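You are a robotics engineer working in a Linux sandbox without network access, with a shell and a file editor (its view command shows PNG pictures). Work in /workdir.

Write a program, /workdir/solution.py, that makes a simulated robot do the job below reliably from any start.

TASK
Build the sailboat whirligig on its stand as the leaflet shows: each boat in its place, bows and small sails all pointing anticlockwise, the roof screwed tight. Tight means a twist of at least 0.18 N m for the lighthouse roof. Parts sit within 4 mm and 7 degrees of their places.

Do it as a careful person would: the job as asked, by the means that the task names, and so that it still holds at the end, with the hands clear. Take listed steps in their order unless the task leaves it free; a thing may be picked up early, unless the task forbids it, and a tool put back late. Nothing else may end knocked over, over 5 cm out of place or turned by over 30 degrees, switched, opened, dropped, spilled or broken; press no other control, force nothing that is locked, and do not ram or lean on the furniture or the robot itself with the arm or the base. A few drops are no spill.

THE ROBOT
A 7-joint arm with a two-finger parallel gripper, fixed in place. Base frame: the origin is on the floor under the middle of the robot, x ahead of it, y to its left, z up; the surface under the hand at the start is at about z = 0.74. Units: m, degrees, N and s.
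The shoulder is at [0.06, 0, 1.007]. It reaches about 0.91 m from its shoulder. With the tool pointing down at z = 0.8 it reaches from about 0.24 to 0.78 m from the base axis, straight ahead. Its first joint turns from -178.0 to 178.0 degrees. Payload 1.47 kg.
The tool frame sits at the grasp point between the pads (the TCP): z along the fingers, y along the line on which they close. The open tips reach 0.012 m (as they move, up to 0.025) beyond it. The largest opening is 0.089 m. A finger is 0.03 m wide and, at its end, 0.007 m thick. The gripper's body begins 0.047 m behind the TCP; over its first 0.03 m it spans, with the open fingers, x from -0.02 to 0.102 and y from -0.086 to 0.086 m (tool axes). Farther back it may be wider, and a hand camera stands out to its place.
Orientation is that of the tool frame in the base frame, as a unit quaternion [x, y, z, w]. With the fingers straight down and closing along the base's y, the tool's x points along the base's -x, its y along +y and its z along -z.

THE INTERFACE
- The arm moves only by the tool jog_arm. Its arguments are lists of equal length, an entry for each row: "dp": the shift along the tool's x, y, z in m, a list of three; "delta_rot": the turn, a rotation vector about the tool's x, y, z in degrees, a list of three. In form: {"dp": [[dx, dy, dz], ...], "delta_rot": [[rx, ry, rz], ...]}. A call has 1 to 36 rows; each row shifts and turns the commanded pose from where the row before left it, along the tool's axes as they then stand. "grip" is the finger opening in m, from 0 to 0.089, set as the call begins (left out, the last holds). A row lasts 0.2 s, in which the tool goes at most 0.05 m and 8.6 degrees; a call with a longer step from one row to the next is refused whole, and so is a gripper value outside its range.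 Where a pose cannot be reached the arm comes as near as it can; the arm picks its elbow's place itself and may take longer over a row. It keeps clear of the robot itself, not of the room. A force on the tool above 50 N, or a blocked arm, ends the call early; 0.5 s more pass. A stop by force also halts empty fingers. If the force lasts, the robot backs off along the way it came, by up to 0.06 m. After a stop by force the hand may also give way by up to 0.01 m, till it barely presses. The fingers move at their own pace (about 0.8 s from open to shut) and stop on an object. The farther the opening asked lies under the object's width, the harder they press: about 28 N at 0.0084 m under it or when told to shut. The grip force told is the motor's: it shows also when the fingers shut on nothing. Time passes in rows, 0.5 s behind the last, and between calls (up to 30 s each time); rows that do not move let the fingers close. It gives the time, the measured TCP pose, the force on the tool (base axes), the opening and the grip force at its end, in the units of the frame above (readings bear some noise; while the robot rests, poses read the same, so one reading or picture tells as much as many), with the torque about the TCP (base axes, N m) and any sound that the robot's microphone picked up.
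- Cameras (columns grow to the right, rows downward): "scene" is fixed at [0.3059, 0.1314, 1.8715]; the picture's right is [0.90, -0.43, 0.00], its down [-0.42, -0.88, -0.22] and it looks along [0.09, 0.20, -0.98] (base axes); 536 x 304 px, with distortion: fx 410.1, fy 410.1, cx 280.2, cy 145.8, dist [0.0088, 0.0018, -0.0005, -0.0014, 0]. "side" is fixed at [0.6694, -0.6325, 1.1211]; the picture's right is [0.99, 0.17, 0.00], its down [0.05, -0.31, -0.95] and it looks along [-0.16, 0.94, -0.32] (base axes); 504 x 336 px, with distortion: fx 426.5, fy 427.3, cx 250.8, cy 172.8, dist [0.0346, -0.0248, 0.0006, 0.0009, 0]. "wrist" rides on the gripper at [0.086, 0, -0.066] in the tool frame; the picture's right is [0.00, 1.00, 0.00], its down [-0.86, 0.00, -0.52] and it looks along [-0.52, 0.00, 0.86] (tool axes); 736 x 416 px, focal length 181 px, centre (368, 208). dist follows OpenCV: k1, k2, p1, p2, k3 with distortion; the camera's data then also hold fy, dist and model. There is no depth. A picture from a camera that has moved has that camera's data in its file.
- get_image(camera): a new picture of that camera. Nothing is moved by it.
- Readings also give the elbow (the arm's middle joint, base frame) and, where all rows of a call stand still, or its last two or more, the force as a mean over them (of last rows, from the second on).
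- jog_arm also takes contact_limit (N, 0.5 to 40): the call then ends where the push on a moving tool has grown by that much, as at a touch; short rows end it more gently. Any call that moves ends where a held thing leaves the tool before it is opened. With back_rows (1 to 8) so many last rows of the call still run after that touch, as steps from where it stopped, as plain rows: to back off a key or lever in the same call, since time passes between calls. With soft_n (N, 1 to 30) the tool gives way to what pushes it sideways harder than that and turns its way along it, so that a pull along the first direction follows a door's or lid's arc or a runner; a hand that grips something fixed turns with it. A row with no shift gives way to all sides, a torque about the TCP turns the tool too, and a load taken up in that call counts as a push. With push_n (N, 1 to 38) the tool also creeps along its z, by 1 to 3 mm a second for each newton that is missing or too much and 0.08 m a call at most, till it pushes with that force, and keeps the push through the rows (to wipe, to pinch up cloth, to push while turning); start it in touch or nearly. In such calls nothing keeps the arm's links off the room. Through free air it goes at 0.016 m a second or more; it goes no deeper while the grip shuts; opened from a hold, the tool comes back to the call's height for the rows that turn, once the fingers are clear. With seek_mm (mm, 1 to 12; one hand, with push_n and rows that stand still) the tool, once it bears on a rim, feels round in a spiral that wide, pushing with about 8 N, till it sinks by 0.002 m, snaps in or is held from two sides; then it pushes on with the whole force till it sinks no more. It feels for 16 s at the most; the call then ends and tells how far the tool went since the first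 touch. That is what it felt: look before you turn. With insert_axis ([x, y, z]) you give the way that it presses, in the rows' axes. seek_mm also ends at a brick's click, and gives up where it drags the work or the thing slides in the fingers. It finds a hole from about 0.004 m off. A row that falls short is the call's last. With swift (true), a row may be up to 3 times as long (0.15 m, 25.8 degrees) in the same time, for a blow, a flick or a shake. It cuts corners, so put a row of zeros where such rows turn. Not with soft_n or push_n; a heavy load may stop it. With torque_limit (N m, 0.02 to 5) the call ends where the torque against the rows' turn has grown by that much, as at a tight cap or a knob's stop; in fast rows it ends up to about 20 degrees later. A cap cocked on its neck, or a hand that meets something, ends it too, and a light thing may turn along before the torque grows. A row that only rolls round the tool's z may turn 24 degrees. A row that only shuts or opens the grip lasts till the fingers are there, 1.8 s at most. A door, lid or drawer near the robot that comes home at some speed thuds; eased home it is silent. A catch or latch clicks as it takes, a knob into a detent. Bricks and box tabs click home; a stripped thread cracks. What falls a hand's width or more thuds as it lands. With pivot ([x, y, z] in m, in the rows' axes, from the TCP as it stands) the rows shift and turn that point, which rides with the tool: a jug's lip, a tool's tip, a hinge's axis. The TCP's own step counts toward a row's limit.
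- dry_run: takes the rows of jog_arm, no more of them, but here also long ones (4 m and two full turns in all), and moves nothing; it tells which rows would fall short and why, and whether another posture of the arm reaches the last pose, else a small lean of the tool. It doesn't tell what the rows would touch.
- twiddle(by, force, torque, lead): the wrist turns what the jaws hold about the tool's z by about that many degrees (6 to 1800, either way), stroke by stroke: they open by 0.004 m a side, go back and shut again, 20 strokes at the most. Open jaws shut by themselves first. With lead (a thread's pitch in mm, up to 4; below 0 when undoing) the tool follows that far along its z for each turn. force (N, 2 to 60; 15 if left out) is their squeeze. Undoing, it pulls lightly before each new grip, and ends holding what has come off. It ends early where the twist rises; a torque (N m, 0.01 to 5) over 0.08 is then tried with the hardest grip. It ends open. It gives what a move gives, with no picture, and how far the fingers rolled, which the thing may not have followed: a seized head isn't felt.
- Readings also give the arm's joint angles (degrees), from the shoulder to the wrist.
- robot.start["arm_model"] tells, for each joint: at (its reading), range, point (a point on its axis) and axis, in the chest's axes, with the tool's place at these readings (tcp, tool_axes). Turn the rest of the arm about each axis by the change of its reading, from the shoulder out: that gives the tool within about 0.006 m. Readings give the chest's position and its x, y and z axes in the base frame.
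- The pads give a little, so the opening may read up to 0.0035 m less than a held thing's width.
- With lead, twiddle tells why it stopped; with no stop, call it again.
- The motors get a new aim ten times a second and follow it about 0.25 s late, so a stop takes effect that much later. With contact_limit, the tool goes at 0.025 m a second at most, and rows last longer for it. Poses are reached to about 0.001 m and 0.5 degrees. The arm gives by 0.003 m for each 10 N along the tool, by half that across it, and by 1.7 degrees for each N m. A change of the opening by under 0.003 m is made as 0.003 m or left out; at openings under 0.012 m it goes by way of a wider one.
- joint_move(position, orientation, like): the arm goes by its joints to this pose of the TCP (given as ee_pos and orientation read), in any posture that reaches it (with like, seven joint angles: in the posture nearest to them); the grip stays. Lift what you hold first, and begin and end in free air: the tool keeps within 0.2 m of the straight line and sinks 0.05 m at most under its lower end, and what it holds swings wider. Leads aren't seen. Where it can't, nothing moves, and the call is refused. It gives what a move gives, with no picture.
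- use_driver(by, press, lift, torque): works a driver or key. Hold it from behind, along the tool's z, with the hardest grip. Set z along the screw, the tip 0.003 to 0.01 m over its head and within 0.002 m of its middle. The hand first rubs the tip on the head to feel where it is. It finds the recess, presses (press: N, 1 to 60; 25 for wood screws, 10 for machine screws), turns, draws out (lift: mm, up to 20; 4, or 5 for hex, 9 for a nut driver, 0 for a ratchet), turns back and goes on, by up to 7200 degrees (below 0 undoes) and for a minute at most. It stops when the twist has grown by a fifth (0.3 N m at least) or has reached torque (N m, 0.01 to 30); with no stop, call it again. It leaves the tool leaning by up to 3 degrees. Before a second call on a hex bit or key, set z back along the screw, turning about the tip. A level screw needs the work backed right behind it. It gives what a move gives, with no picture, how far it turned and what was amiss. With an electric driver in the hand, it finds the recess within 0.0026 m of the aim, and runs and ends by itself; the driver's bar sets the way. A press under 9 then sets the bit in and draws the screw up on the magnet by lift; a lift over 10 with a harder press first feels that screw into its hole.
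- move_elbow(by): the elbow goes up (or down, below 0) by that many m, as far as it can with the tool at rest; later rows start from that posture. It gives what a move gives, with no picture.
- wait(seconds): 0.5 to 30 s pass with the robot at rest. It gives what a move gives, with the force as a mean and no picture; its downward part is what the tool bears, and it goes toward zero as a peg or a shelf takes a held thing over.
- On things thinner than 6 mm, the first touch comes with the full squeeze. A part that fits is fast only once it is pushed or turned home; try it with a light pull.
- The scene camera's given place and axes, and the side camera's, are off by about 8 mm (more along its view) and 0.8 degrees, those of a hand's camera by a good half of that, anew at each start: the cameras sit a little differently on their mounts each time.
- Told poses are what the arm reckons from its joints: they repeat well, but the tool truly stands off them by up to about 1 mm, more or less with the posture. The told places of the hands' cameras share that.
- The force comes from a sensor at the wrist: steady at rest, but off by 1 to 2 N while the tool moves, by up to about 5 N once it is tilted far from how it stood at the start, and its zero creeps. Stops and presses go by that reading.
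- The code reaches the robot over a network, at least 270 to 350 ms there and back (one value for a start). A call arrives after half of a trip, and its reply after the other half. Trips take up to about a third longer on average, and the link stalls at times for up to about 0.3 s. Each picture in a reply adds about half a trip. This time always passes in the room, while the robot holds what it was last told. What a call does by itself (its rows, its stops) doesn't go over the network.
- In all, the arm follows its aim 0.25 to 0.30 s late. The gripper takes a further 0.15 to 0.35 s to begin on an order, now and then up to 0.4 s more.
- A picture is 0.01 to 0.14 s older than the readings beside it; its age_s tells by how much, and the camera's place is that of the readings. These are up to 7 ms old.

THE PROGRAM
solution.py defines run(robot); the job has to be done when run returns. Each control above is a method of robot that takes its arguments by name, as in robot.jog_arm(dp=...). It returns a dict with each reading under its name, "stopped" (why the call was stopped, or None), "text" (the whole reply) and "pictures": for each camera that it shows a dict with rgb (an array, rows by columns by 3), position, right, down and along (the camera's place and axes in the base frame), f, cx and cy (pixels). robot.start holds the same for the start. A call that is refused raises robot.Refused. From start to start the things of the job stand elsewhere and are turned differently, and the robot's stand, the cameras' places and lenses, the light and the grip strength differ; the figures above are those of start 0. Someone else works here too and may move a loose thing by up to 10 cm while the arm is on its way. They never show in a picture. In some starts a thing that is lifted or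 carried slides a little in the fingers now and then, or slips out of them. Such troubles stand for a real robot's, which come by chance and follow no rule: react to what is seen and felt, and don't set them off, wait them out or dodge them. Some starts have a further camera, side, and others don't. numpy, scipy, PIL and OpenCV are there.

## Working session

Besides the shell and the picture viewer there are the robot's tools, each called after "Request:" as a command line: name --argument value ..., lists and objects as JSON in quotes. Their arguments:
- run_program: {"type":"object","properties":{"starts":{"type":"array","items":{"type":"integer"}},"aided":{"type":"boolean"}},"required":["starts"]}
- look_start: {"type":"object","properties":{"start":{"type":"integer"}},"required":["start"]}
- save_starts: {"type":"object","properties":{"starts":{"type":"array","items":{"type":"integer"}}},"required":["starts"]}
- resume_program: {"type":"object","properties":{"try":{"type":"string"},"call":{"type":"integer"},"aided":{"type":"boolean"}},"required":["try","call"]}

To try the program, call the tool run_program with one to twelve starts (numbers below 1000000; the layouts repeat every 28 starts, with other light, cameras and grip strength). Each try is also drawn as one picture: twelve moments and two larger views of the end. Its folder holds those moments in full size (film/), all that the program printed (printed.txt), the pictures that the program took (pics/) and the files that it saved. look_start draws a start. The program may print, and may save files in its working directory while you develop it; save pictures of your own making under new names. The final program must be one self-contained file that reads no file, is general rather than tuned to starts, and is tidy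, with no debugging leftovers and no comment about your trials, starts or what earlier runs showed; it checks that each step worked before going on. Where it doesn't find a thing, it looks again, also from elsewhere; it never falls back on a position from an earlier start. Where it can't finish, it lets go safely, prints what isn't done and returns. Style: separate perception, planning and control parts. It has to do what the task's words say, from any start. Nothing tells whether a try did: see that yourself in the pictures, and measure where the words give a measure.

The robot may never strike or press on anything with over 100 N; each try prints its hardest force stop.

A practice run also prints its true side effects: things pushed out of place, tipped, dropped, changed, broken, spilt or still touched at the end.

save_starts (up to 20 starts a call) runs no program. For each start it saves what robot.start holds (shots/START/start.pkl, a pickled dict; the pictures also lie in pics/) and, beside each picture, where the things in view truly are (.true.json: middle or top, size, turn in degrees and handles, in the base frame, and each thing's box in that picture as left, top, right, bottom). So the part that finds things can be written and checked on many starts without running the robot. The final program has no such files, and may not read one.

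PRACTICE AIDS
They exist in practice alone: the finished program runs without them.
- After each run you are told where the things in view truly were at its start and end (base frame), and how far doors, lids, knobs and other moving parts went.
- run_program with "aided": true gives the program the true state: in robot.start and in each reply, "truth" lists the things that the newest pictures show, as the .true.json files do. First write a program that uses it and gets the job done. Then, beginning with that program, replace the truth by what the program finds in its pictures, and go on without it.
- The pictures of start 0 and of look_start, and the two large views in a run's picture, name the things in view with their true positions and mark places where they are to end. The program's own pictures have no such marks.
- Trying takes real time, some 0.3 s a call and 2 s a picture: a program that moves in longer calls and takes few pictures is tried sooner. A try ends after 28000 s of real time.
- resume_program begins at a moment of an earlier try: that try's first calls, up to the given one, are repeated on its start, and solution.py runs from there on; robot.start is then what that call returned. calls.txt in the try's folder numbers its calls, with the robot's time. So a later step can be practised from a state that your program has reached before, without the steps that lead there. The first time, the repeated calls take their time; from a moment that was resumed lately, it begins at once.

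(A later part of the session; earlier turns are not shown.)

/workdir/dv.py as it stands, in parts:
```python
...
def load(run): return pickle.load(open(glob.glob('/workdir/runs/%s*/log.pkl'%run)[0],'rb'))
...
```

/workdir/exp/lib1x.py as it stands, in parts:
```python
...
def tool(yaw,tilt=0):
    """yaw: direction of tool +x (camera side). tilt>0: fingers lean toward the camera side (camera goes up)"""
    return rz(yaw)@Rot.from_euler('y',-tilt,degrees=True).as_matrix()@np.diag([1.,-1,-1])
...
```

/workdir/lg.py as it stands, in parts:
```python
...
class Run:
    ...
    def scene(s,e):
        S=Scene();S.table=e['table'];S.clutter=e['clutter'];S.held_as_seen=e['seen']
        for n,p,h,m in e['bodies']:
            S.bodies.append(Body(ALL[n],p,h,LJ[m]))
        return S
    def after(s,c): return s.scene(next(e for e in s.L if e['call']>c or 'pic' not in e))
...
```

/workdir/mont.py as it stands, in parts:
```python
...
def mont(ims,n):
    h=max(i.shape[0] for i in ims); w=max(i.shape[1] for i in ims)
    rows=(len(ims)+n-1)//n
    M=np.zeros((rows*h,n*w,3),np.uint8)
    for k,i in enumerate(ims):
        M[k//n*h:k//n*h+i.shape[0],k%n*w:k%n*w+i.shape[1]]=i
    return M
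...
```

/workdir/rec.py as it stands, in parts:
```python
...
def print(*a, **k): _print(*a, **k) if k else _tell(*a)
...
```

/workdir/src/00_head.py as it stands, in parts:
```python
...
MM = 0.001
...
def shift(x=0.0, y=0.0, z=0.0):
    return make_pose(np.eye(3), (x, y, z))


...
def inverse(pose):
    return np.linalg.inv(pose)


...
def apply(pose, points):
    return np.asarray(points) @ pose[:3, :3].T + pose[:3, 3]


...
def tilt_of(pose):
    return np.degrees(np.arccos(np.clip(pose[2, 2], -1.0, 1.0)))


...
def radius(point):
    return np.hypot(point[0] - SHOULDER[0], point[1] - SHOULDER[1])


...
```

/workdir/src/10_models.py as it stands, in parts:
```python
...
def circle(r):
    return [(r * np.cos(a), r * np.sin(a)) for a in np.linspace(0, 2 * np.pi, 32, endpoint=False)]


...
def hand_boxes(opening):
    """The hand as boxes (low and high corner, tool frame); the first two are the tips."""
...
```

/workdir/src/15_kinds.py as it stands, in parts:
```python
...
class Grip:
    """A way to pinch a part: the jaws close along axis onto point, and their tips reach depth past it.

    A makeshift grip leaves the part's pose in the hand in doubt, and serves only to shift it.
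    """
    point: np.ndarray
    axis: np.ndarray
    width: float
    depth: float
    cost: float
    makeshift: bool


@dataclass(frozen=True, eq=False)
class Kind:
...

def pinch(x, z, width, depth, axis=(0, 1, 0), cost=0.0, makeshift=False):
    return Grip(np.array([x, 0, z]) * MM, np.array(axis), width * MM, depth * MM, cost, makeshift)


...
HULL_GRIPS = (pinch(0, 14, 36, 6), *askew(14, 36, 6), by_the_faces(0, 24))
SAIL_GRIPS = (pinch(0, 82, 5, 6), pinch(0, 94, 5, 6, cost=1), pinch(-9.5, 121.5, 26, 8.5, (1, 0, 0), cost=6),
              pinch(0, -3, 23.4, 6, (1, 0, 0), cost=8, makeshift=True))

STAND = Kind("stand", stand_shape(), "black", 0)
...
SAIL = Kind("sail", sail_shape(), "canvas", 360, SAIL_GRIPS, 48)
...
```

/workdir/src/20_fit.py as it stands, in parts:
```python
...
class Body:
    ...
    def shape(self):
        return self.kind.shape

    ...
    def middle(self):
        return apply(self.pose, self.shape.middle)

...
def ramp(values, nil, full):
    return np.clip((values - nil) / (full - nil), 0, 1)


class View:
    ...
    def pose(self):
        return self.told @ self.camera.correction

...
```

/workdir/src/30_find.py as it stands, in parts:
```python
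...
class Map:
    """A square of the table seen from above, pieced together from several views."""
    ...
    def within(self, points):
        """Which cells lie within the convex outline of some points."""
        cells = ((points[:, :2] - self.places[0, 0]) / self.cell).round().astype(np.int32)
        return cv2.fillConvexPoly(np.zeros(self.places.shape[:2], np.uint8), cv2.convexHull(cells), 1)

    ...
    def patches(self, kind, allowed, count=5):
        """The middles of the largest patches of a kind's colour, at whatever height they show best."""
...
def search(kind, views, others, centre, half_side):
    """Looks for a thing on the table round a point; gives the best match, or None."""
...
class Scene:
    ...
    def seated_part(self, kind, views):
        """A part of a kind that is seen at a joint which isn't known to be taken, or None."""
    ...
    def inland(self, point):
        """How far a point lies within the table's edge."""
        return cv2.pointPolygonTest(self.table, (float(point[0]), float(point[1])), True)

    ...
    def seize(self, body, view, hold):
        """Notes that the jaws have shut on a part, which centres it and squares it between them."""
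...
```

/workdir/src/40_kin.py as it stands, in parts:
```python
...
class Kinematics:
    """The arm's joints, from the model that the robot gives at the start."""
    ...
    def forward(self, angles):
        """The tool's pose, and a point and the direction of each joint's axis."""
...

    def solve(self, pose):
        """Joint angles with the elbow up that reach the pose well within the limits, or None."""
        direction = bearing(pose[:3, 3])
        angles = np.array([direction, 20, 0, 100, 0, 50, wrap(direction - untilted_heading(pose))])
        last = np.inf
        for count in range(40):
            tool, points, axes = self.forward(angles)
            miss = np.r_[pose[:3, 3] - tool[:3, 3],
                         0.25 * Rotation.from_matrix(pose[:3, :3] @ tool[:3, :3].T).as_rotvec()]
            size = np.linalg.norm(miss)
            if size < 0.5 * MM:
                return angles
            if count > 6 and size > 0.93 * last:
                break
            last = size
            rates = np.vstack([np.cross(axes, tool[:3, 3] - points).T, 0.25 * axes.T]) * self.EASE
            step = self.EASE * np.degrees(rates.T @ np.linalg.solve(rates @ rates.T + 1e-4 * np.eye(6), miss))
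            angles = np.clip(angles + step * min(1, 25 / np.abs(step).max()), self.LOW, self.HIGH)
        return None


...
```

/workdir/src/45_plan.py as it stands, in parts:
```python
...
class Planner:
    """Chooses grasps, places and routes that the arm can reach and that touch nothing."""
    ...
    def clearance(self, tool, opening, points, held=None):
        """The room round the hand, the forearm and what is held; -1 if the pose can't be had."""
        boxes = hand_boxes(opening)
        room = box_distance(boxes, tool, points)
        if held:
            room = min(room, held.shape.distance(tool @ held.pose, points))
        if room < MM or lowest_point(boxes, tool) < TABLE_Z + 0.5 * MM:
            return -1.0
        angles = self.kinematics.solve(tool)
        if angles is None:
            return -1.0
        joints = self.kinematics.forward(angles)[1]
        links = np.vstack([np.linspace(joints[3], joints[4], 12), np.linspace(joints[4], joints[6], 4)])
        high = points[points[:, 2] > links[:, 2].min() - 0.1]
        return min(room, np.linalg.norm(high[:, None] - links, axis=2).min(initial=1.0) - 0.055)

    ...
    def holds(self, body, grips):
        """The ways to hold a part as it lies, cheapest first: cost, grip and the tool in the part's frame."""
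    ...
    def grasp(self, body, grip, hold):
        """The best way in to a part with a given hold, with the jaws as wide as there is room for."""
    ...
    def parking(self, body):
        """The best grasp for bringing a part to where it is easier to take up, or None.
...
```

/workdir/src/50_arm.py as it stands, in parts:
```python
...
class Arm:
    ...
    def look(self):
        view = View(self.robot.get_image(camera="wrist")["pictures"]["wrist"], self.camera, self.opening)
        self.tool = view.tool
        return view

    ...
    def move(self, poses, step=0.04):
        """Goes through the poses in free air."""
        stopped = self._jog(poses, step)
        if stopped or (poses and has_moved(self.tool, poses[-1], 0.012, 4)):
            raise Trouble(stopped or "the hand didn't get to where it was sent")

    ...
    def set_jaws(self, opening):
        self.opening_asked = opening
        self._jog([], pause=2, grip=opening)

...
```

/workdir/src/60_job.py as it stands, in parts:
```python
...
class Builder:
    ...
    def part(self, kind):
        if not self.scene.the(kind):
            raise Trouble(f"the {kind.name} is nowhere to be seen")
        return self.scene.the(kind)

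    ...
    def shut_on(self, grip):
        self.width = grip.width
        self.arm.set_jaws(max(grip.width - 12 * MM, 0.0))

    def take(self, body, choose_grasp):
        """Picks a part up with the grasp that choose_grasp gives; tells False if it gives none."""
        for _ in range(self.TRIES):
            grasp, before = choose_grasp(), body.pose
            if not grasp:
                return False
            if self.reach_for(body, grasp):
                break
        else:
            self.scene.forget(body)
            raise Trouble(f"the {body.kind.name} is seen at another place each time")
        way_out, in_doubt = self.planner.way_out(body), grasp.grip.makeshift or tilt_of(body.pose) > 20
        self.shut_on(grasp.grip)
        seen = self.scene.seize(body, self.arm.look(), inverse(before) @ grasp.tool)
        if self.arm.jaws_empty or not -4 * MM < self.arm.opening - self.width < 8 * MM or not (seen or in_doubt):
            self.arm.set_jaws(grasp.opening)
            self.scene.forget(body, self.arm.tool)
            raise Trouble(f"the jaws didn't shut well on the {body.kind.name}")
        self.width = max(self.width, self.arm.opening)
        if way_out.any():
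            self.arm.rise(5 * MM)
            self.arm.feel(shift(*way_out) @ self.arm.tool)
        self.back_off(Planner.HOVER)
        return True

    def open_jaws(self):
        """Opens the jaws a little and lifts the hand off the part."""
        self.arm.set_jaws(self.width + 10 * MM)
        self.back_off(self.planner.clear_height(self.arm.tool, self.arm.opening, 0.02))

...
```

```bash
cd /workdir && export OMP_NUM_THREADS=1 OPENBLAS_NUM_THREADS=1; cat > /tmp/e.py <<'E'
from lg import *
for r in sorted(glob.glob('runs/024*')):
    R=Run(r.split('/')[1]);seen=set()
    for c,e in R.E.items():
        for t in e['truth'] or ():
            if 'sail' in t['name'] and 'rack' not in t['name'] and t['tilt']>5 and not any(h for n,p,h,m in e['bodies']):
                key=(tuple(np.round(t['centre'],2)),t['tilt'])
                if key not in seen: seen.add(key);print(r[-7:],c,t['centre'],t['tilt'],t.get('size'),t['yaw'])
    print(t)
E
python3 /tmp/e.py 2>&1 | cut -c1-250 | head -70; grep -h "seize sail" runs/024*/trace.txt | grep -v "w 0.00[45]" | cut -c1-200
```

```text
start13 539 [0.51, 0.398, 0.81] 8 [0.096, 0.005, 0.128] -70.0
start13 539 [0.489, 0.464, 0.764] 107 [0.096, 0.005, 0.128] -139.0
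start13 588 [0.467, 0.339, 0.763] 71 [0.096, 0.005, 0.128] -160.0
start13 588 [0.489, 0.465, 0.764] 106 [0.096, 0.005, 0.128] -138.0
start13 639 [0.489, 0.466, 0.764] 106 [0.096, 0.005, 0.128] -138.0
start13 699 [0.44, 0.411, 0.758] 104 [0.096, 0.005, 0.128] -162.0
{'name': 'lantern bead', 'centre': [0.635, 0.096, 0.906], 'size': [0.03, 0.03, 0.022], 'yaw': 61.0, 'tilt': 0, 'foot_top_z': [0.895, 0.917]}
start16 790 [0.331, 0.115, 0.774] 107 [0.096, 0.005, 0.128] 84.0
start16 855 [0.533, 0.104, 0.742] 90 [0.096, 0.005, 0.128] -113.0
{'name': 'lantern bead', 'centre': [0.397, -0.059, 0.906], 'size': [0.03, 0.03, 0.022], 'yaw': 34.0, 'tilt': 0, 'foot_top_z': [0.895, 0.917]}
{'name': 'lantern bead', 'centre': [0.507, -0.035, 0.751], 'size': [0.03, 0.03, 0.022], 'yaw': -56.0, 'tilt': 0, 'foot_top_z': [0.74, 0.762]}
start25 844 [0.47, 0.332, 0.774] 107 [0.096, 0.005, 0.128] 35.0
start25 997 [0.58, 0.388, 0.742] 90 [0.096, 0.005, 0.128] -141.0
start25 1218 [0.575, 0.39, 0.742] 90 [0.096, 0.005, 0.128] -132.0
start25 1339 [0.572, 0.391, 0.743] 91 [0.096, 0.005, 0.128] -125.0
{'name': 'lantern bead', 'centre': [0.526, 0.107, 0.906], 'size': [0.03, 0.03, 0.022], 'yaw': 93.0, 'tilt': 0, 'foot_top_z': [0.895, 0.917]}
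start27 777 [0.21, 0.535, 0.742] 90 [0.096, 0.005, 0.128] 52.0
start27 831 [0.009, 0.704, 0.742] 90 [0.096, 0.005, 0.128] -132.0
start27 885 [-0.015, 0.664, 0.746] 91 [0.096, 0.005, 0.128] -135.0
start27 984 [0.23, 0.419, 0.876] 14 [0.096, 0.005, 0.128] -115.0
start27 986 [0.21, 0.534, 0.742] 90 [0.096, 0.005, 0.128] 52.0
start27 1040 [-0.011, 0.668, 0.746] 92 [0.096, 0.005, 0.128] -130.0
start27 1040 [0.014, 0.71, 0.742] 90 [0.096, 0.005, 0.128] -132.0
start27 1051 [-0.011, 0.669, 0.746] 91 [0.096, 0.005, 0.128] -129.0
start27 1051 [0.015, 0.711, 0.743] 90 [0.096, 0.005, 0.128] -132.0
start27 1094 [-0.008, 0.674, 0.747] 94 [0.096, 0.005, 0.128] -130.0
{'name': 'lantern bead', 'centre': [0.362, 0.381, 0.906], 'size': [0.03, 0.03, 0.022], 'yaw': 50.0, 'tilt': 0, 'foot_top_z': [0.895, 0.917]}
{'name': 'lantern bead', 'centre': [0.41, -0.23, 0.751], 'size': [0.03, 0.03, 0.022], 'yaw': 9.0, 'tilt': 0, 'foot_top_z': [0.74, 0.762]}
 688 2106.0  seize sail True off [-3.  -1.7  1.3] [ 0.6 -0.5  0.3] bias [ 0.2 -1.1 -1.5] [ 0.6 -0.5  0. ] w 0.026 tilt 35 [ 48  43  12  86 -36  78 -36]
 894 2512.3  seize sail False off [-0.1 -1.3  0.1] [ 0.1  0.  -0.1] bias [ 1.3 -0.6  0.7] [ 0.4  1.1 -0. ] w 0.0137 tilt 42 [   0   62    0   56   17  100 -160]
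1218 3777.4  seize sail False off [ 0.4  0.8 -0.9] [-0.4  0.4  0. ] bias [ 0.9  0.5 -0.4] [-0.8  1.  -0. ] w 0.0137 tilt 42 [  17   64    3   56   37   79 -124]
1339 4312.5  seize sail False off [-1.8 -0.6  0. ] [ 0.2 -0.3  0. ] bias [-0.5 -0.   2.5] [ 0.1 -1.4 -0. ] w 0.014 tilt 35 [  13   68   19   50   15   79 -120]
 986 2755.4  seize sail True off [-0.1 -0.3 -0.7] [ 0.2 -0.3 -0.3] bias [-2.1 -0.7  0.5] [-0.1 -1.5  0. ] w 0.0112 tilt 35 [  44   40   31  108   30   30 -100]
1040 2926.9  seize sail False off [0.  0.5 0.7] [0.4 0.1 0.1] bias [0.3 0.3 2. ] [-0.2 -1.8 -0. ] w 0.0135 tilt 10 [ 98  71  -7  41  15  62 132]
1094 3097.9  seize sail False off [ 0.6  0.2 -0.2] [0.  0.  0.1] bias [-0.2  0.4 -1.9] [ 0.3  0.9 -0. ] w 0.0139 tilt 6 [108  62 -14  56   9  59 136]
```

```bash
cd /workdir && rm -rf src_v2 && cp -r src src_v2 && python3 - <<'E'
import re
def sub(f,a,b):
    s=open('src/'+f).read(); assert s.count(a)==1,(f,a,s.count(a)); open('src/'+f,'w').write(s.replace(a,b))
sub('40_kin.py','''    def solve(self, pose):''','''    def forearm(self, angles):
        """Points along the core of the forearm and the wrist, which bulges along its hinge."""
        _, points, axes = self.forward(angles)
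        corners = points[4] + np.array([(-0.34, 0), (-0.16, 0), (-0.06, -0.04), (0, -0.04), (0, 0.035)]) @ axes[4:6]
        return np.linspace(corners, [*corners[1:], points[6]], 6).reshape(-1, 3)

    def solve(self, pose):''')
sub('45_plan.py','''        joints = self.kinematics.forward(angles)[1]
        links = np.vstack([np.linspace(joints[3], joints[4], 12), np.linspace(joints[4], joints[6], 4)])
        high = points[points[:, 2] > links[:, 2].min() - 0.1]
        return min(room, np.linalg.norm(high[:, None] - links, axis=2).min(initial=1.0) - 0.055)''','''        forearm = self.kinematics.forearm(angles)
        return min(room, cdist(points[points[:, 2] > forearm[:, 2].min() - 0.1], forearm).min(initial=1.0) - 0.06)''')
# flag grip
sub('10_models.py','''    A makeshift grip leaves the part's pose in the hand in doubt, and serves only to shift it.
    """''','''    A makeshift grip leaves the part's pose in the hand in doubt, and serves only to shift it.
    give is how much farther the jaws shut if the one behind along axis slips over something thin.
    """''')
sub('10_models.py','''    makeshift: bool

''','''    makeshift: bool
    give: float

''')
sub('15_kinds.py','''def pinch(x, z, width, depth, axis=(0, 1, 0), cost=0.0, makeshift=False):
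    return Grip(np.array([x, 0, z]) * MM, np.array(axis), width * MM, depth * MM, cost, makeshift)''','''def pinch(x, z, width, depth, axis=(0, 1, 0), cost=0.0, makeshift=False, give=0):
    return Grip(np.array([x, 0, z]) * MM, np.array(axis), width * MM, depth * MM, cost, makeshift, give * MM)''')
sub('15_kinds.py','''SAIL_GRIPS = (pinch(0, 82, 5, 6), pinch(0, 94, 5, 6, cost=1), pinch(-9.5, 121.5, 26, 8.5, (1, 0, 0), cost=6),
''','''SAIL_GRIPS = (pinch(0, 82, 5, 6), pinch(0, 94, 5, 6, cost=1),
              pinch(-9.5, 121.5, 26, 8.5, (1, 0, 0), cost=6, give=19),
''')
sub('60_job.py','''        self.arm.set_jaws(max(grip.width - 12 * MM, 0.0))''','''        self.arm.set_jaws(max(grip.width - grip.give - 12 * MM, 0.0))''')
sub('60_job.py','''        seen = self.scene.seize(body, self.arm.look(), inverse(before) @ grasp.tool)
        if self.arm.jaws_empty or not -4 * MM < self.arm.opening - self.width < 8 * MM or not (seen or in_doubt):''','''        given = np.clip(self.width - self.arm.opening, 0, grasp.grip.give)
        hold = shift(*grasp.grip.axis * given / 2) @ inverse(before) @ grasp.tool
        seen = self.scene.seize(body, self.arm.look(), hold)
        misfit = self.arm.opening + given - self.width
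        if self.arm.jaws_empty or not -4 * MM < misfit < 8 * MM or not (seen or in_doubt):''')
sub('60_job.py','''        """Opens the jaws a little and lifts the hand off the part."""
        self.arm.set_jaws(self.width + 10 * MM)
''','''        """Opens the jaws a little and lifts the hand off the part; a finger beneath it is drawn out first."""
        self.arm.set_jaws(self.width + 10 * MM)
        if abs(self.arm.tool[2, 1]) > 0.3:
            self.arm.move([self.arm.tool @ shift(z=-0.03)], step=0.01)
''')
E
cat exp/e9.py; cat exp/e10.py; cat build.py
```

```text
def _true_of(b, kind, near):
    T = [t for t in _LOG[-1]['truth'] if all(w in t['name'].split() for w in kind.name.split())]
    return min(T, key=lambda t: np.linalg.norm(t['centre'] - near), default=None)
def _run(robot):
    b = Builder(robot); b.get_bearings(); rng = np.random.default_rng(int(b.scene.the(STAND).pose[0, 3] * 1e4))
    S = b.scene; dropped = []
    todo = S.spare_sails() + [S.the(k) for k in (ROOF, LANTERN, BLACK_TOWER, WHITE_TOWER, GALLERY, *HULLS, TEAL_ARM, WHITE_ARM)]
    for n, body in enumerate(todo):
        try:
            if not b.take(body, lambda: b.planner.best_grasp(body, body.kind.grips[:1], lambda g, h: 0.0)): continue
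            if n < 3:
                b.arm.move([shift(*rng.normal(0, 0.006 * n, 2), rng.uniform(-0.04, 0.02)) @ b.arm.tool])
            else:
                spot = b.planner.free_spot(b.width, b.arm.tool)
                b.travel(b.planner.within_reach(shift(z=rng.uniform(0.08, 0.12)) @ spot))
                b.arm.move([b.arm.tool @ turn('x', rng.choice([-1, 1]) * rng.uniform(35, 55)) @ turn('y', rng.uniform(-15, 15))])
            near = apply(b.arm.tool @ body.pose, body.shape.middle)
            b.arm._jog([], pause=5, grip=0.088); S.forget(body); b.arm.rise(0.05)
            b.look_from(upright(*near[:2], 1.0, bearing(near)) @ FINGERS_DOWN); t = _true_of(b, body.kind, near * (1, 1, 0) + (0, 0, 0.75))
            _tell('dropped', body.kind.name, t and (t['centre'], t['yaw'], t['tilt']))
            if t:
                p = np.array(t['centre']); b.look_round(p + np.r_[rng.normal(0, 0.008, 2), 0], p[2] + 0.11)
                S.clutter = np.vstack([S.clutter, p + [(0, 0, 0), (.03, 0, 0), (-.03, 0, 0), (0, .03, 0), (0, -.03, 0)] * np.array((1, 1, 0))]) if n >= 3 else S.clutter
        except Trouble as t:
            _tell('trouble', t); b.arm._jog([], pause=5, grip=0.088); S.forget(body); b.arm.rise(0.05)
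    for pose in SURVEY_ROUNDS[0]: b.look_from(pose)

def _true_of(kind, near):
    T = [t for e in _LOG[-4:] for t in e['truth'] or () if all(w in t['name'].split() for w in kind.name.split())]
    t = min(T[::-1], key=lambda t: round(np.linalg.norm(t['centre'] - near), 1), default=None)
    return t and (t['centre'], t['yaw'], t['tilt'])
def _run(robot):
    b = Builder(robot); b.take_up_posture(); b.get_bearings(); rng = np.random.default_rng(int(b.scene.the(STAND).pose[0, 3] * 1e4))
    S = b.scene
    kinds = [[ROOF, LANTERN][rng.integers(2)], [BLACK_TOWER, WHITE_TOWER][rng.integers(2)], HULLS[rng.integers(2)], HULLS[2 + rng.integers(2)], [TEAL_ARM, WHITE_ARM][rng.integers(2)]]
    for body in [S.the(k) for k in kinds]:
        try:
            if not b.take(body, lambda: b.planner.best_grasp(body, body.kind.grips[:1], lambda g, h: 0.0)): continue
            spot = b.planner.free_spot(b.width, b.arm.tool)
            b.travel(b.planner.within_reach(shift(z=rng.uniform(0.06, 0.09)) @ spot))
            b.arm.move([b.arm.tool @ turn('x', rng.choice([-1, 1]) * rng.uniform(50, 65)) @ turn('y', rng.uniform(-15, 15))])
            near = apply(b.arm.tool @ body.pose, body.shape.middle)
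            b.arm._jog([], pause=5, grip=0.088); b.arm.opening_asked = 0.088; S.forget(body); b.arm.rise(0.05)
            S.clutter = np.vstack([S.clutter] + [near * (1, 1, 0) + (x, y, 0.76) for x in (-.05, 0, .05) for y in (-.05, 0, .05)])
        except Trouble as t:
            _tell('trouble', t); b.withdraw()
    S.clutter = S.clutter[:0]
    for attempt in range(3):
        b.withdraw(); b.survey(b.track_down); _tell('missing', [k.name for k in S.missing()])
        try:
            for kind in kinds:
                body = S.the(kind)
                for n in range(4):
                    if body: _tell(kind.name, body.middle, 'tilt %.0f' % tilt_of(body.pose), _true_of(kind, body.middle))
                    if not body or tilt_of(body.pose) < 5: break
                    body = b.relocate(body)
            break
        except Trouble as t:
            _tell('trouble', t)
    b.withdraw()
import sys,glob
parts=sorted(glob.glob('/workdir/src/*.py'))
extra=sys.argv[1:]
open('/workdir/solution.py','w').write(''.join(open(f).read() for f in parts+extra))Traceback (most recent call last):
  File "<stdin>", line 17, in <module>
  File "<stdin>", line 3, in sub
AssertionError: ('10_models.py', '    A makeshift grip leaves the part\'s pose in the hand in doubt, and serves only to shift it.\n    """', 0)
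```

```bash
cd /workdir && cat > ed.py <<'E'
import glob
def sub(a,b):
    fs=[f for f in sorted(glob.glob('/workdir/src/*.py')) if a in open(f).read()]
    assert len(fs)==1,(fs,a)
    s=open(fs[0]).read(); assert s.count(a)==1,(fs,a,s.count(a)); open(fs[0],'w').write(s.replace(a,b))
E
python3 - <<'E'
from ed import sub
sub('''    A makeshift grip leaves the part's pose in the hand in doubt, and serves only to shift it.
    """''','''    A makeshift grip leaves the part's pose in the hand in doubt, and serves only to shift it.
    give is how much farther the jaws shut if the rear one along axis slips over something thin.
    """''')
sub('''    makeshift: bool

''','''    makeshift: bool
    give: float

''')
sub('''def pinch(x, z, width, depth, axis=(0, 1, 0), cost=0.0, makeshift=False):
    return Grip(np.array([x, 0, z]) * MM, np.array(axis), width * MM, depth * MM, cost, makeshift)''','''def pinch(x, z, width, depth, axis=(0, 1, 0), cost=0.0, makeshift=False, give=0):
    return Grip(np.array([x, 0, z]) * MM, np.array(axis), width * MM, depth * MM, cost, makeshift, give * MM)''')
sub('''SAIL_GRIPS = (pinch(0, 82, 5, 6), pinch(0, 94, 5, 6, cost=1), pinch(-9.5, 121.5, 26, 8.5, (1, 0, 0), cost=6),
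''','''SAIL_GRIPS = (pinch(0, 82, 5, 6), pinch(0, 94, 5, 6, cost=1),
              pinch(-9.5, 121.5, 26, 8.5, (1, 0, 0), cost=6, give=19),
''')
sub('''        self.arm.set_jaws(max(grip.width - 12 * MM, 0.0))''','''        self.arm.set_jaws(max(grip.width - grip.give - 12 * MM, 0.0))''')
sub('''        seen = self.scene.seize(body, self.arm.look(), inverse(before) @ grasp.tool)
        if self.arm.jaws_empty or not -4 * MM < self.arm.opening - self.width < 8 * MM or not (seen or in_doubt):''','''        given = np.clip(self.width - self.arm.opening, 0, grasp.grip.give)
        self.width -= given
        seen = self.scene.seize(body, self.arm.look(), inverse(before @ shift(*grasp.grip.axis * -given / 2)) @ grasp.tool)
        if self.arm.jaws_empty or not -4 * MM < self.arm.opening - self.width < 8 * MM or not (seen or in_doubt):''')
sub('''        """Opens the jaws a little and lifts the hand off the part."""
        self.arm.set_jaws(self.width + 10 * MM)
''','''        """Opens the jaws a little and lifts the hand off the part; a finger beneath it is drawn out first."""
        self.arm.set_jaws(self.width + 10 * MM)
        if abs(self.arm.tool[2, 1]) > 0.3:
            self.arm.move([self.arm.tool @ shift(z=-0.03)], step=0.01)
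''')
sub('''        for body in (self.seated_part(kind, views), search(kind, views, self.bodies, *self.WORKSPACE)):
            if body and self.inland(body.middle) > 0:
                yield body.middle
        area = Map(views, self.bodies, *self.WORKSPACE, 5 * MM)
        away = np.linalg.norm(area.places - self.lost_near.get(kind, area.places), axis=2)
        yield from area.patches(kind, area.within(self.table) * np.float32(ramp(away, 0.6, 0.1) + 0.6) / 1.6)''','''        for body in (self.seated_part(kind, views), search(kind, views, self.bodies, *self.WORKSPACE)):
            if body and self.inland(body.middle) > 0 and radius(body.middle) < self.REACH:
                yield body.middle
        area = Map(views, self.bodies, *self.WORKSPACE, 5 * MM)
        allowed = area.within(self.table) * (radius(area.places.T).T < self.REACH)
        away = np.linalg.norm(area.places - self.lost_near.get(kind, area.places), axis=2)
        yield from area.patches(kind, allowed * np.float32(ramp(away, 0.6, 0.1) + 0.6) / 1.6)''')
sub('''    WORKSPACE = (0.45, 0.05), 0.8
''','''    WORKSPACE = (0.45, 0.05), 0.8
    REACH = 0.85        # no part can be taken up from farther out
''')
sub('''        return self.inland(body.middle) > -0.02 and min(gaps) < 0.01''','''        return self.inland(body.middle) > -0.02 and radius(body.middle) < self.REACH and min(gaps) < 0.01''')
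E
grep -h "made out" runs/024*/trace.txt | cut -c1-200 | sed 's/array//' | awk '{print}' | head -90
```

```text
  98  303.6 made out brass disc lead [ 0.564 -0.387  0.744] ('', ([ 0.564, -0.387,  0.744]), 0) true ([0.564, -0.387, 0.744], 0)
 227  642.1 made out black tower piece lead [ 0.688 -0.173  0.757] ('', ([ 0.688, -0.173,  0.757]), 0) true ([0.688, -0.174, 0.757], 0)
 317  890.5 made out lantern bead lead [ 0.482 -0.15   0.751] ('', ([ 0.482, -0.15 ,  0.751]), 0) true ([0.482, -0.15, 0.751], 0)
 444 1342.1 made out blue hull lead [ 0.301 -0.378  0.752] ('', ([ 0.301, -0.377,  0.752]), 0) true ([0.3, -0.378, 0.752], 0)
 569 1676.3 made out sail lead [0.505 0.46  0.765] ('', ([0.489, 0.464, 0.764]), 107) true ([0.489, 0.464, 0.764], 107)
 617 1832.6 made out sail lead [0.47  0.315 0.765] None true ([0.467, 0.339, 0.763], 71)
 626 1880.2 made out sail lead [0.865 0.5   0.795] ('', ([0.876, 0.512, 0.768]), 68) true ([0.721, 0.185, 0.875], 0)
 671 2027.1 made out sail lead [0.519 0.402 0.81 ] None true ([0.511, 0.398, 0.81], 8)
 680 2072.4 made out sail lead [0.47  0.315 0.765] ('', ([0.466, 0.339, 0.763]), 71) true ([0.467, 0.339, 0.763], 71)
 730 2222.9 made out sail lead [0.519 0.401 0.81 ] ('', ([0.427, 0.407, 0.77 ]), 115) true ([0.44, 0.411, 0.758], 104)
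  85  278.2 made out brass disc lead [ 0.529 -0.455  0.744] ('', ([ 0.53 , -0.455,  0.744]), 0) true ([0.53, -0.455, 0.744], 0)
 135  427.7 made out brass disc lead [ 0.517 -0.369  0.744] ('', ([ 0.517, -0.369,  0.744]), 0) true ([0.517, -0.368, 0.744], 0)
 219  662.0 made out white arm lead [0.478 0.206 0.756] ('', ([0.478, 0.205, 0.756]), 0) true ([0.478, 0.205, 0.756], 0)
 385 1048.5 made out black tower piece lead [ 0.604 -0.341  0.757] ('', ([ 0.605, -0.341,  0.757]), 0) true ([0.605, -0.341, 0.757], 0)
 522 1498.3 made out red hull lead [ 0.288 -0.303  0.752] ('', ([ 0.288, -0.303,  0.752]), 0) true ([0.288, -0.303, 0.752], 0)
 572 1627.5 made out red hull lead [ 0.288 -0.303  0.752] ('', ([ 0.288, -0.303,  0.752]), 0) true ([0.288, -0.303, 0.752], 0)
 669 1868.9 made out orange hull lead [ 0.653 -0.188  0.752] ('', ([ 0.653, -0.187,  0.752]), 0) true ([0.652, -0.187, 0.752], 0)
 736 2050.2 made out green hull lead [ 0.528 -0.57   0.752] ('', ([ 0.529, -0.57 ,  0.752]), 0) true ([0.529, -0.57, 0.752], 0)
 818 2279.1 made out sail lead [0.34  0.135 0.795] ('', ([0.332, 0.116, 0.774]), 107) true ([0.331, 0.115, 0.774], 107)
 884 2459.2 made out sail lead [0.515 0.105 0.745] ('', ([0.533, 0.103, 0.743]), 90) true ([0.533, 0.104, 0.742], 90)
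 934 2622.7 made out sail lead [0.51  0.105 0.745] ('', ([0.528, 0.103, 0.743]), 90) true ([0.528, 0.104, 0.742], 90)
 971 2754.7 made out sail lead [0.34  0.135 0.795] ('', ([0.332, 0.116, 0.774]), 107) true ([0.331, 0.115, 0.774], 107)
1013 2888.5 made out sail lead [0.51  0.105 0.745] ('', ([0.528, 0.103, 0.743]), 90) true ([0.528, 0.104, 0.742], 90)
  89  293.7 made out brass disc lead [0.302 0.532 0.744] ('', ([0.302, 0.532, 0.744]), 0) true ([0.302, 0.532, 0.744], 0)
 142  457.4 made out brass disc lead [0.303 0.534 0.744] ('', ([0.303, 0.534, 0.744]), 0) true ([0.303, 0.534, 0.744], 0)
 207  647.4 made out green hull lead [0.554 0.305 0.752] ('', ([0.555, 0.303, 0.758]), 90) true ([0.556, 0.303, 0.758], 90)
 234  735.4 made out green hull lead [0.66 0.   0.76] ('', ([0.657, 0.018, 0.76 ]), 90) true ([0.657, 0.019, 0.758], 90)
 306  943.9 made out white arm lead [0.137 0.591 0.756] ('', ([0.146, 0.587, 0.754]), 90) true ([0.146, 0.587, 0.754], 90)
 336 1037.1 made out white arm lead [0.165 0.591 0.762] ('', ([0.151, 0.593, 0.754]), 90) true ([0.151, 0.593, 0.754], 90)
 364 1122.2 made out white arm lead [0.171 0.631 0.762] ('', ([0.155, 0.633, 0.754]), 90) true ([0.156, 0.634, 0.754], 90)
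 392 1206.1 made out white arm lead [0.164 0.59  0.762] ('', ([0.146, 0.595, 0.754]), 90) true ([0.146, 0.595, 0.754], 90)
 419 1292.3 made out white arm lead [0.171 0.632 0.762] ('', ([0.15 , 0.635, 0.754]), 90) true ([0.151, 0.636, 0.754], 90)
 480 1484.6 made out white arm lead [0.169 0.63  0.762] ('', ([0.152, 0.632, 0.754]), 90) true ([0.152, 0.633, 0.754], 90)
 508 1572.3 made out white arm lead [0.164 0.591 0.762] ('', ([0.147, 0.594, 0.754]), 90) true ([0.147, 0.595, 0.754], 90)
 535 1650.3 made out white arm lead [0.157 0.551 0.762] ('', ([0.141, 0.554, 0.754]), 90) true ([0.141, 0.555, 0.754], 90)
 562 1733.7 made out white arm lead [0.15  0.512 0.762] ('', ([0.133, 0.515, 0.754]), 90) true ([0.133, 0.515, 0.754], 90)
 621 1910.1 made out white arm lead [0.142 0.472 0.762] ('', ([0.124, 0.466, 0.754]), 90) true ([0.125, 0.466, 0.754], 90)
 647 1996.3 made out white arm lead [0.143 0.472 0.763] ('', ([0.126, 0.466, 0.754]), 91) true ([0.126, 0.466, 0.754], 90)
 673 2078.7 made out white arm lead [0.143 0.473 0.762] ('', ([0.127, 0.467, 0.754]), 90) true ([0.127, 0.467, 0.754], 90)
 699 2161.2 made out white arm lead [0.137 0.432 0.762] ('', ([0.124, 0.423, 0.754]), 90) true ([0.124, 0.423, 0.754], 90)
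 757 2337.0 made out white arm lead [0.136 0.433 0.762] ('', ([0.122, 0.422, 0.754]), 90) true ([0.123, 0.423, 0.754], 90)
 783 2417.5 made out white arm lead [0.137 0.433 0.762] ('', ([0.121, 0.424, 0.754]), 90) true ([0.122, 0.424, 0.754], 90)
 809 2498.5 made out white arm lead [0.137 0.432 0.762] ('', ([0.12 , 0.421, 0.754]), 90) true ([0.12, 0.421, 0.754], 90)
 835 2575.9 made out white arm lead [0.137 0.433 0.762] ('', ([0.125, 0.425, 0.754]), 91) true ([0.125, 0.425, 0.754], 90)
  81  283.1 made out brass disc lead [ 0.491 -0.253  0.744] ('', ([ 0.491, -0.255,  0.744]), 0) true ([0.491, -0.255, 0.744], 0)
 130  441.6 made out brass disc lead [ 0.491 -0.255  0.744] ('', ([ 0.491, -0.257,  0.744]), 0) true ([0.491, -0.257, 0.744], 0)
 211  681.5 made out teal arm lead [0.535 0.302 0.756] ('', ([0.535, 0.302, 0.756]), 0) true ([0.535, 0.302, 0.756], 0)
 323  994.2 made out black tower piece lead [ 0.434 -0.147  0.757] ('', ([ 0.434, -0.15 ,  0.757]), 0) true ([0.434, -0.15, 0.757], 0)
 371 1150.5 made out black tower piece lead [ 0.419 -0.207  0.757] ('', ([ 0.418, -0.21 ,  0.757]), 0) true ([0.418, -0.209, 0.757], 0)
 559 1716.2 made out red hull lead [0.387 0.073 0.752] ('', ([0.387, 0.071, 0.752]), 0) true ([0.388, 0.071, 0.752], 0)
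 677 2000.6 made out blue hull lead [ 0.6   -0.412  0.752] ('', ([ 0.599, -0.412,  0.752]), 178) true ([0.6, -0.412, 0.752], 180)
 706 2095.9 made out blue hull lead [ 0.583 -0.367  0.797] ('', ([ 0.548, -0.406,  0.752]), 0) true ([0.549, -0.407, 0.752], 0)
 873 2496.4 made out sail lead [0.87  0.6   0.795] None true ([0.633, 0.485, 0.81], 0)
 882 2539.7 made out sail lead [0.94  0.305 0.83 ] ('', ([0.948, 0.472, 0.801]), 78) true ([0.633, 0.485, 0.81], 0)
1028 2897.2 made out sail lead [0.935 0.645 0.83 ] None true ([0.58, 0.388, 0.742], 90)
1037 2943.5 made out sail lead [0.9   0.695 0.83 ] None true ([0.58, 0.388, 0.742], 90)
1046 2990.3 made out sail lead [0.87  0.605 0.795] None true ([0.58, 0.388, 0.742], 90)
1055 3037.7 made out sail lead [0.945 0.565 0.83 ] None true ([0.58, 0.388, 0.742], 90)
1064 3088.0 made out sail lead [0.96  0.7   0.795] None true ([0.58, 0.388, 0.742], 90)
1073 3135.2 made out sail lead [0.935 0.645 0.83 ] None true ([0.58, 0.388, 0.742], 90)
1082 3179.1 made out sail lead [0.9   0.695 0.83 ] None true ([0.58, 0.388, 0.742], 90)
1091 3232.0 made out sail lead [0.87  0.605 0.795] None true ([0.58, 0.388, 0.742], 90)
1100 3273.5 made out sail lead [0.945 0.565 0.83 ] None true ([0.58, 0.388, 0.742], 90)
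1109 3315.1 made out sail lead [0.96  0.7   0.795] None true ([0.58, 0.388, 0.742], 90)
1152 3465.4 made out sail lead [0.87  0.605 0.795] None true ([0.58, 0.388, 0.742], 90)
1161 3510.3 made out sail lead [0.93 0.69 0.83] None true ([0.58, 0.388, 0.742], 90)
1171 3557.0 made out sail lead [0.57  0.4   0.745] ('', ([0.58 , 0.388, 0.743]), 90) true ([0.58, 0.388, 0.742], 90)
1181 3613.2 made out sail lead [0.87  0.605 0.795] None true ([0.58, 0.388, 0.742], 90)
1190 3655.8 made out sail lead [0.93 0.69 0.83] None true ([0.58, 0.388, 0.742], 90)
1199 3705.2 made out sail lead [0.945 0.62  0.83 ] None true ([0.58, 0.388, 0.742], 90)
1208 3745.1 made out sail lead [0.95 0.5  0.83] ('', ([0.88 , 0.629, 0.77 ]), 117) true ([0.58, 0.388, 0.742], 90)
1258 3910.5 made out sail lead [0.87  0.6   0.795] None true ([0.575, 0.39, 0.742], 90)
1267 3950.3 made out sail lead [0.895 0.7   0.83 ] None true ([0.575, 0.39, 0.742], 90)
1276 3991.8 made out sail lead [0.935 0.63  0.83 ] None true ([0.575, 0.39, 0.742], 90)
1286 4038.1 made out sail lead [0.56  0.4   0.745] ('', ([0.575, 0.389, 0.743]), 90) true ([0.575, 0.39, 0.742], 90)
1295 4097.8 made out sail lead [0.87  0.6   0.795] None true ([0.575, 0.39, 0.742], 90)
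1304 4139.5 made out sail lead [0.895 0.7   0.83 ] None true ([0.575, 0.39, 0.742], 90)
1313 4190.3 made out sail lead [0.935 0.63  0.83 ] None true ([0.575, 0.39, 0.742], 90)
1322 4242.1 made out sail lead [0.955 0.7   0.795] None true ([0.575, 0.39, 0.742], 90)
1331 4285.6 made out sail lead [0.945 0.48  0.83 ] ('', ([0.902, 0.622, 0.791]), 89) true ([0.575, 0.39, 0.742], 90)
1379 4447.4 made out sail lead [0.555 0.4   0.745] ('', ([0.572, 0.391, 0.743]), 90) true ([0.572, 0.391, 0.742], 90)
1418 4609.6 made out sail lead [0.9  0.7  0.83] None true ([0.572, 0.391, 0.742], 90)
1427 4663.7 made out sail lead [0.935 0.635 0.83 ] ('', ([0.806, 0.739, 0.808]), 174) true ([0.572, 0.391, 0.742], 90)
 172  440.5 made out teal arm lead [0.194 0.562 0.756] ('', ([0.194, 0.561, 0.756]), 0) true ([0.194, 0.561, 0.756], 0)
 258  688.8 made out white tower piece lead [0.556 0.501 0.762] ('', ([0.56 , 0.502, 0.763]), 180) true ([0.56, 0.502, 0.762], 180)
 287  782.1 made out white tower piece lead [0.614 0.32  0.772] ('', ([0.61 , 0.307, 0.764]), 95) true ([0.61, 0.307, 0.763], 95)
 521 1305.8 made out roof lead [0.657 0.014 0.759] ('', ([0.654, 0.007, 0.753]), 124) true None
 550 1399.0 made out roof lead [ 0.659 -0.001  0.766] ('', ([ 0.663, -0.021,  0.759]), 0) true None
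 636 1740.3 made out red hull lead [0.597 0.262 0.752] ('', ([0.596, 0.261, 0.752]), 0) true ([0.596, 0.262, 0.752], 0)
 738 2014.5 made out green hull lead [0.386 0.162 0.752] ('', ([0.385, 0.161, 0.752]), 0) true ([0.385, 0.161, 0.752], 0)
```

```bash
cd /workdir && export OMP_NUM_THREADS=1 OPENBLAS_NUM_THREADS=1; cat > pk.py <<'E'
from lg import *
import pickle,time
def planner(R,c):
    st=pickle.load(open('/workdir/shots/%d/start.pkl'%(R.k%28),'rb'))
    S=R.after(c);return S,Planner(Kinematics(st),S)
def top(S,extra=(),centre=None,half=0.3,px=600):
    im=np.full((px,px,3),90,np.uint8);f=lambda P:((np.array([centre[1]+half,centre[0]+half])-P[:,[1,0]])*px/2/half).astype(np.int32)
    cv2.polylines(im,[f(S.table)],True,(0,0,0))
    for p in f(S.clutter): cv2.circle(im,tuple(p.tolist()),1,(0,0,0))
    for b in sorted(S.bodies,key=lambda b:b.middle[2]):
        for c in b.shape.corners: cv2.polylines(im,[cv2.convexHull(f(apply(b.pose,c)))],True,(0,255,255) if b.kind is SAIL and not b.joint else (255,255,255))
    for tool,w in extra:
        for lo,hi in hand_boxes(w): cv2.polylines(im,[cv2.convexHull(f(apply(tool,list(product(*zip(lo,hi))))))],True,(0,0,255))
    return im
if __name__=='__main__':
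  ims=[]
  for r,c in (('024_start13',569),('024_start13',680),('024_start16',818),('024_start16',884)):
    R=Run(r);S,P=planner(R,c)
    for b in S.bodies:
        if b.kind is SAIL and not b.joint:
            t=time.time();g=P.parking(b);print(r,c,b.middle,round(tilt_of(b.pose)),'n holds',len(P.holds(b,SAIL.grips)),g and (round(g.cost,1),g.grip.width,round(180-tilt_of(g.tool))),'%.1fs'%(time.time()-t),'roll',b.pose[2,0])
            ims.append(top(S,[(g.tool,g.opening)] if g else [],b.middle,0.25,450))
  cv2.imwrite('v/a.png',mont(ims,3))
E
python3 pk.py
```

```text
024_start13 569 [0.489  0.4645 0.7645] 107 n holds 0 None 0.0s roll 0.7124272196719097
024_start13 680 [0.4893 0.4657 0.7645] 107 n holds 0 None 0.0s roll 0.7124272196719097
024_start13 680 [0.8754 0.512  0.7684] 68 n holds 34 None 0.3s roll 0.06444729351546173
024_start13 680 [0.4663 0.3392 0.7629] 71 n holds 37 (np.float64(11.3), 0.026000000000000002, 35) 0.2s roll -0.0050521760571793015
024_start16 818 [0.3319 0.1157 0.7744] 107 n holds 28 None 0.3s roll -0.956470028475003
024_start16 884 [0.333  0.1162 0.7744] 107 n holds 28 None 0.3s roll -0.9564700284750028
024_start16 884 [0.533  0.1031 0.7427] 90 n holds 48 (np.float64(13.6), 0.026000000000000002, 42) 0.1s roll -0.019125060570239
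```

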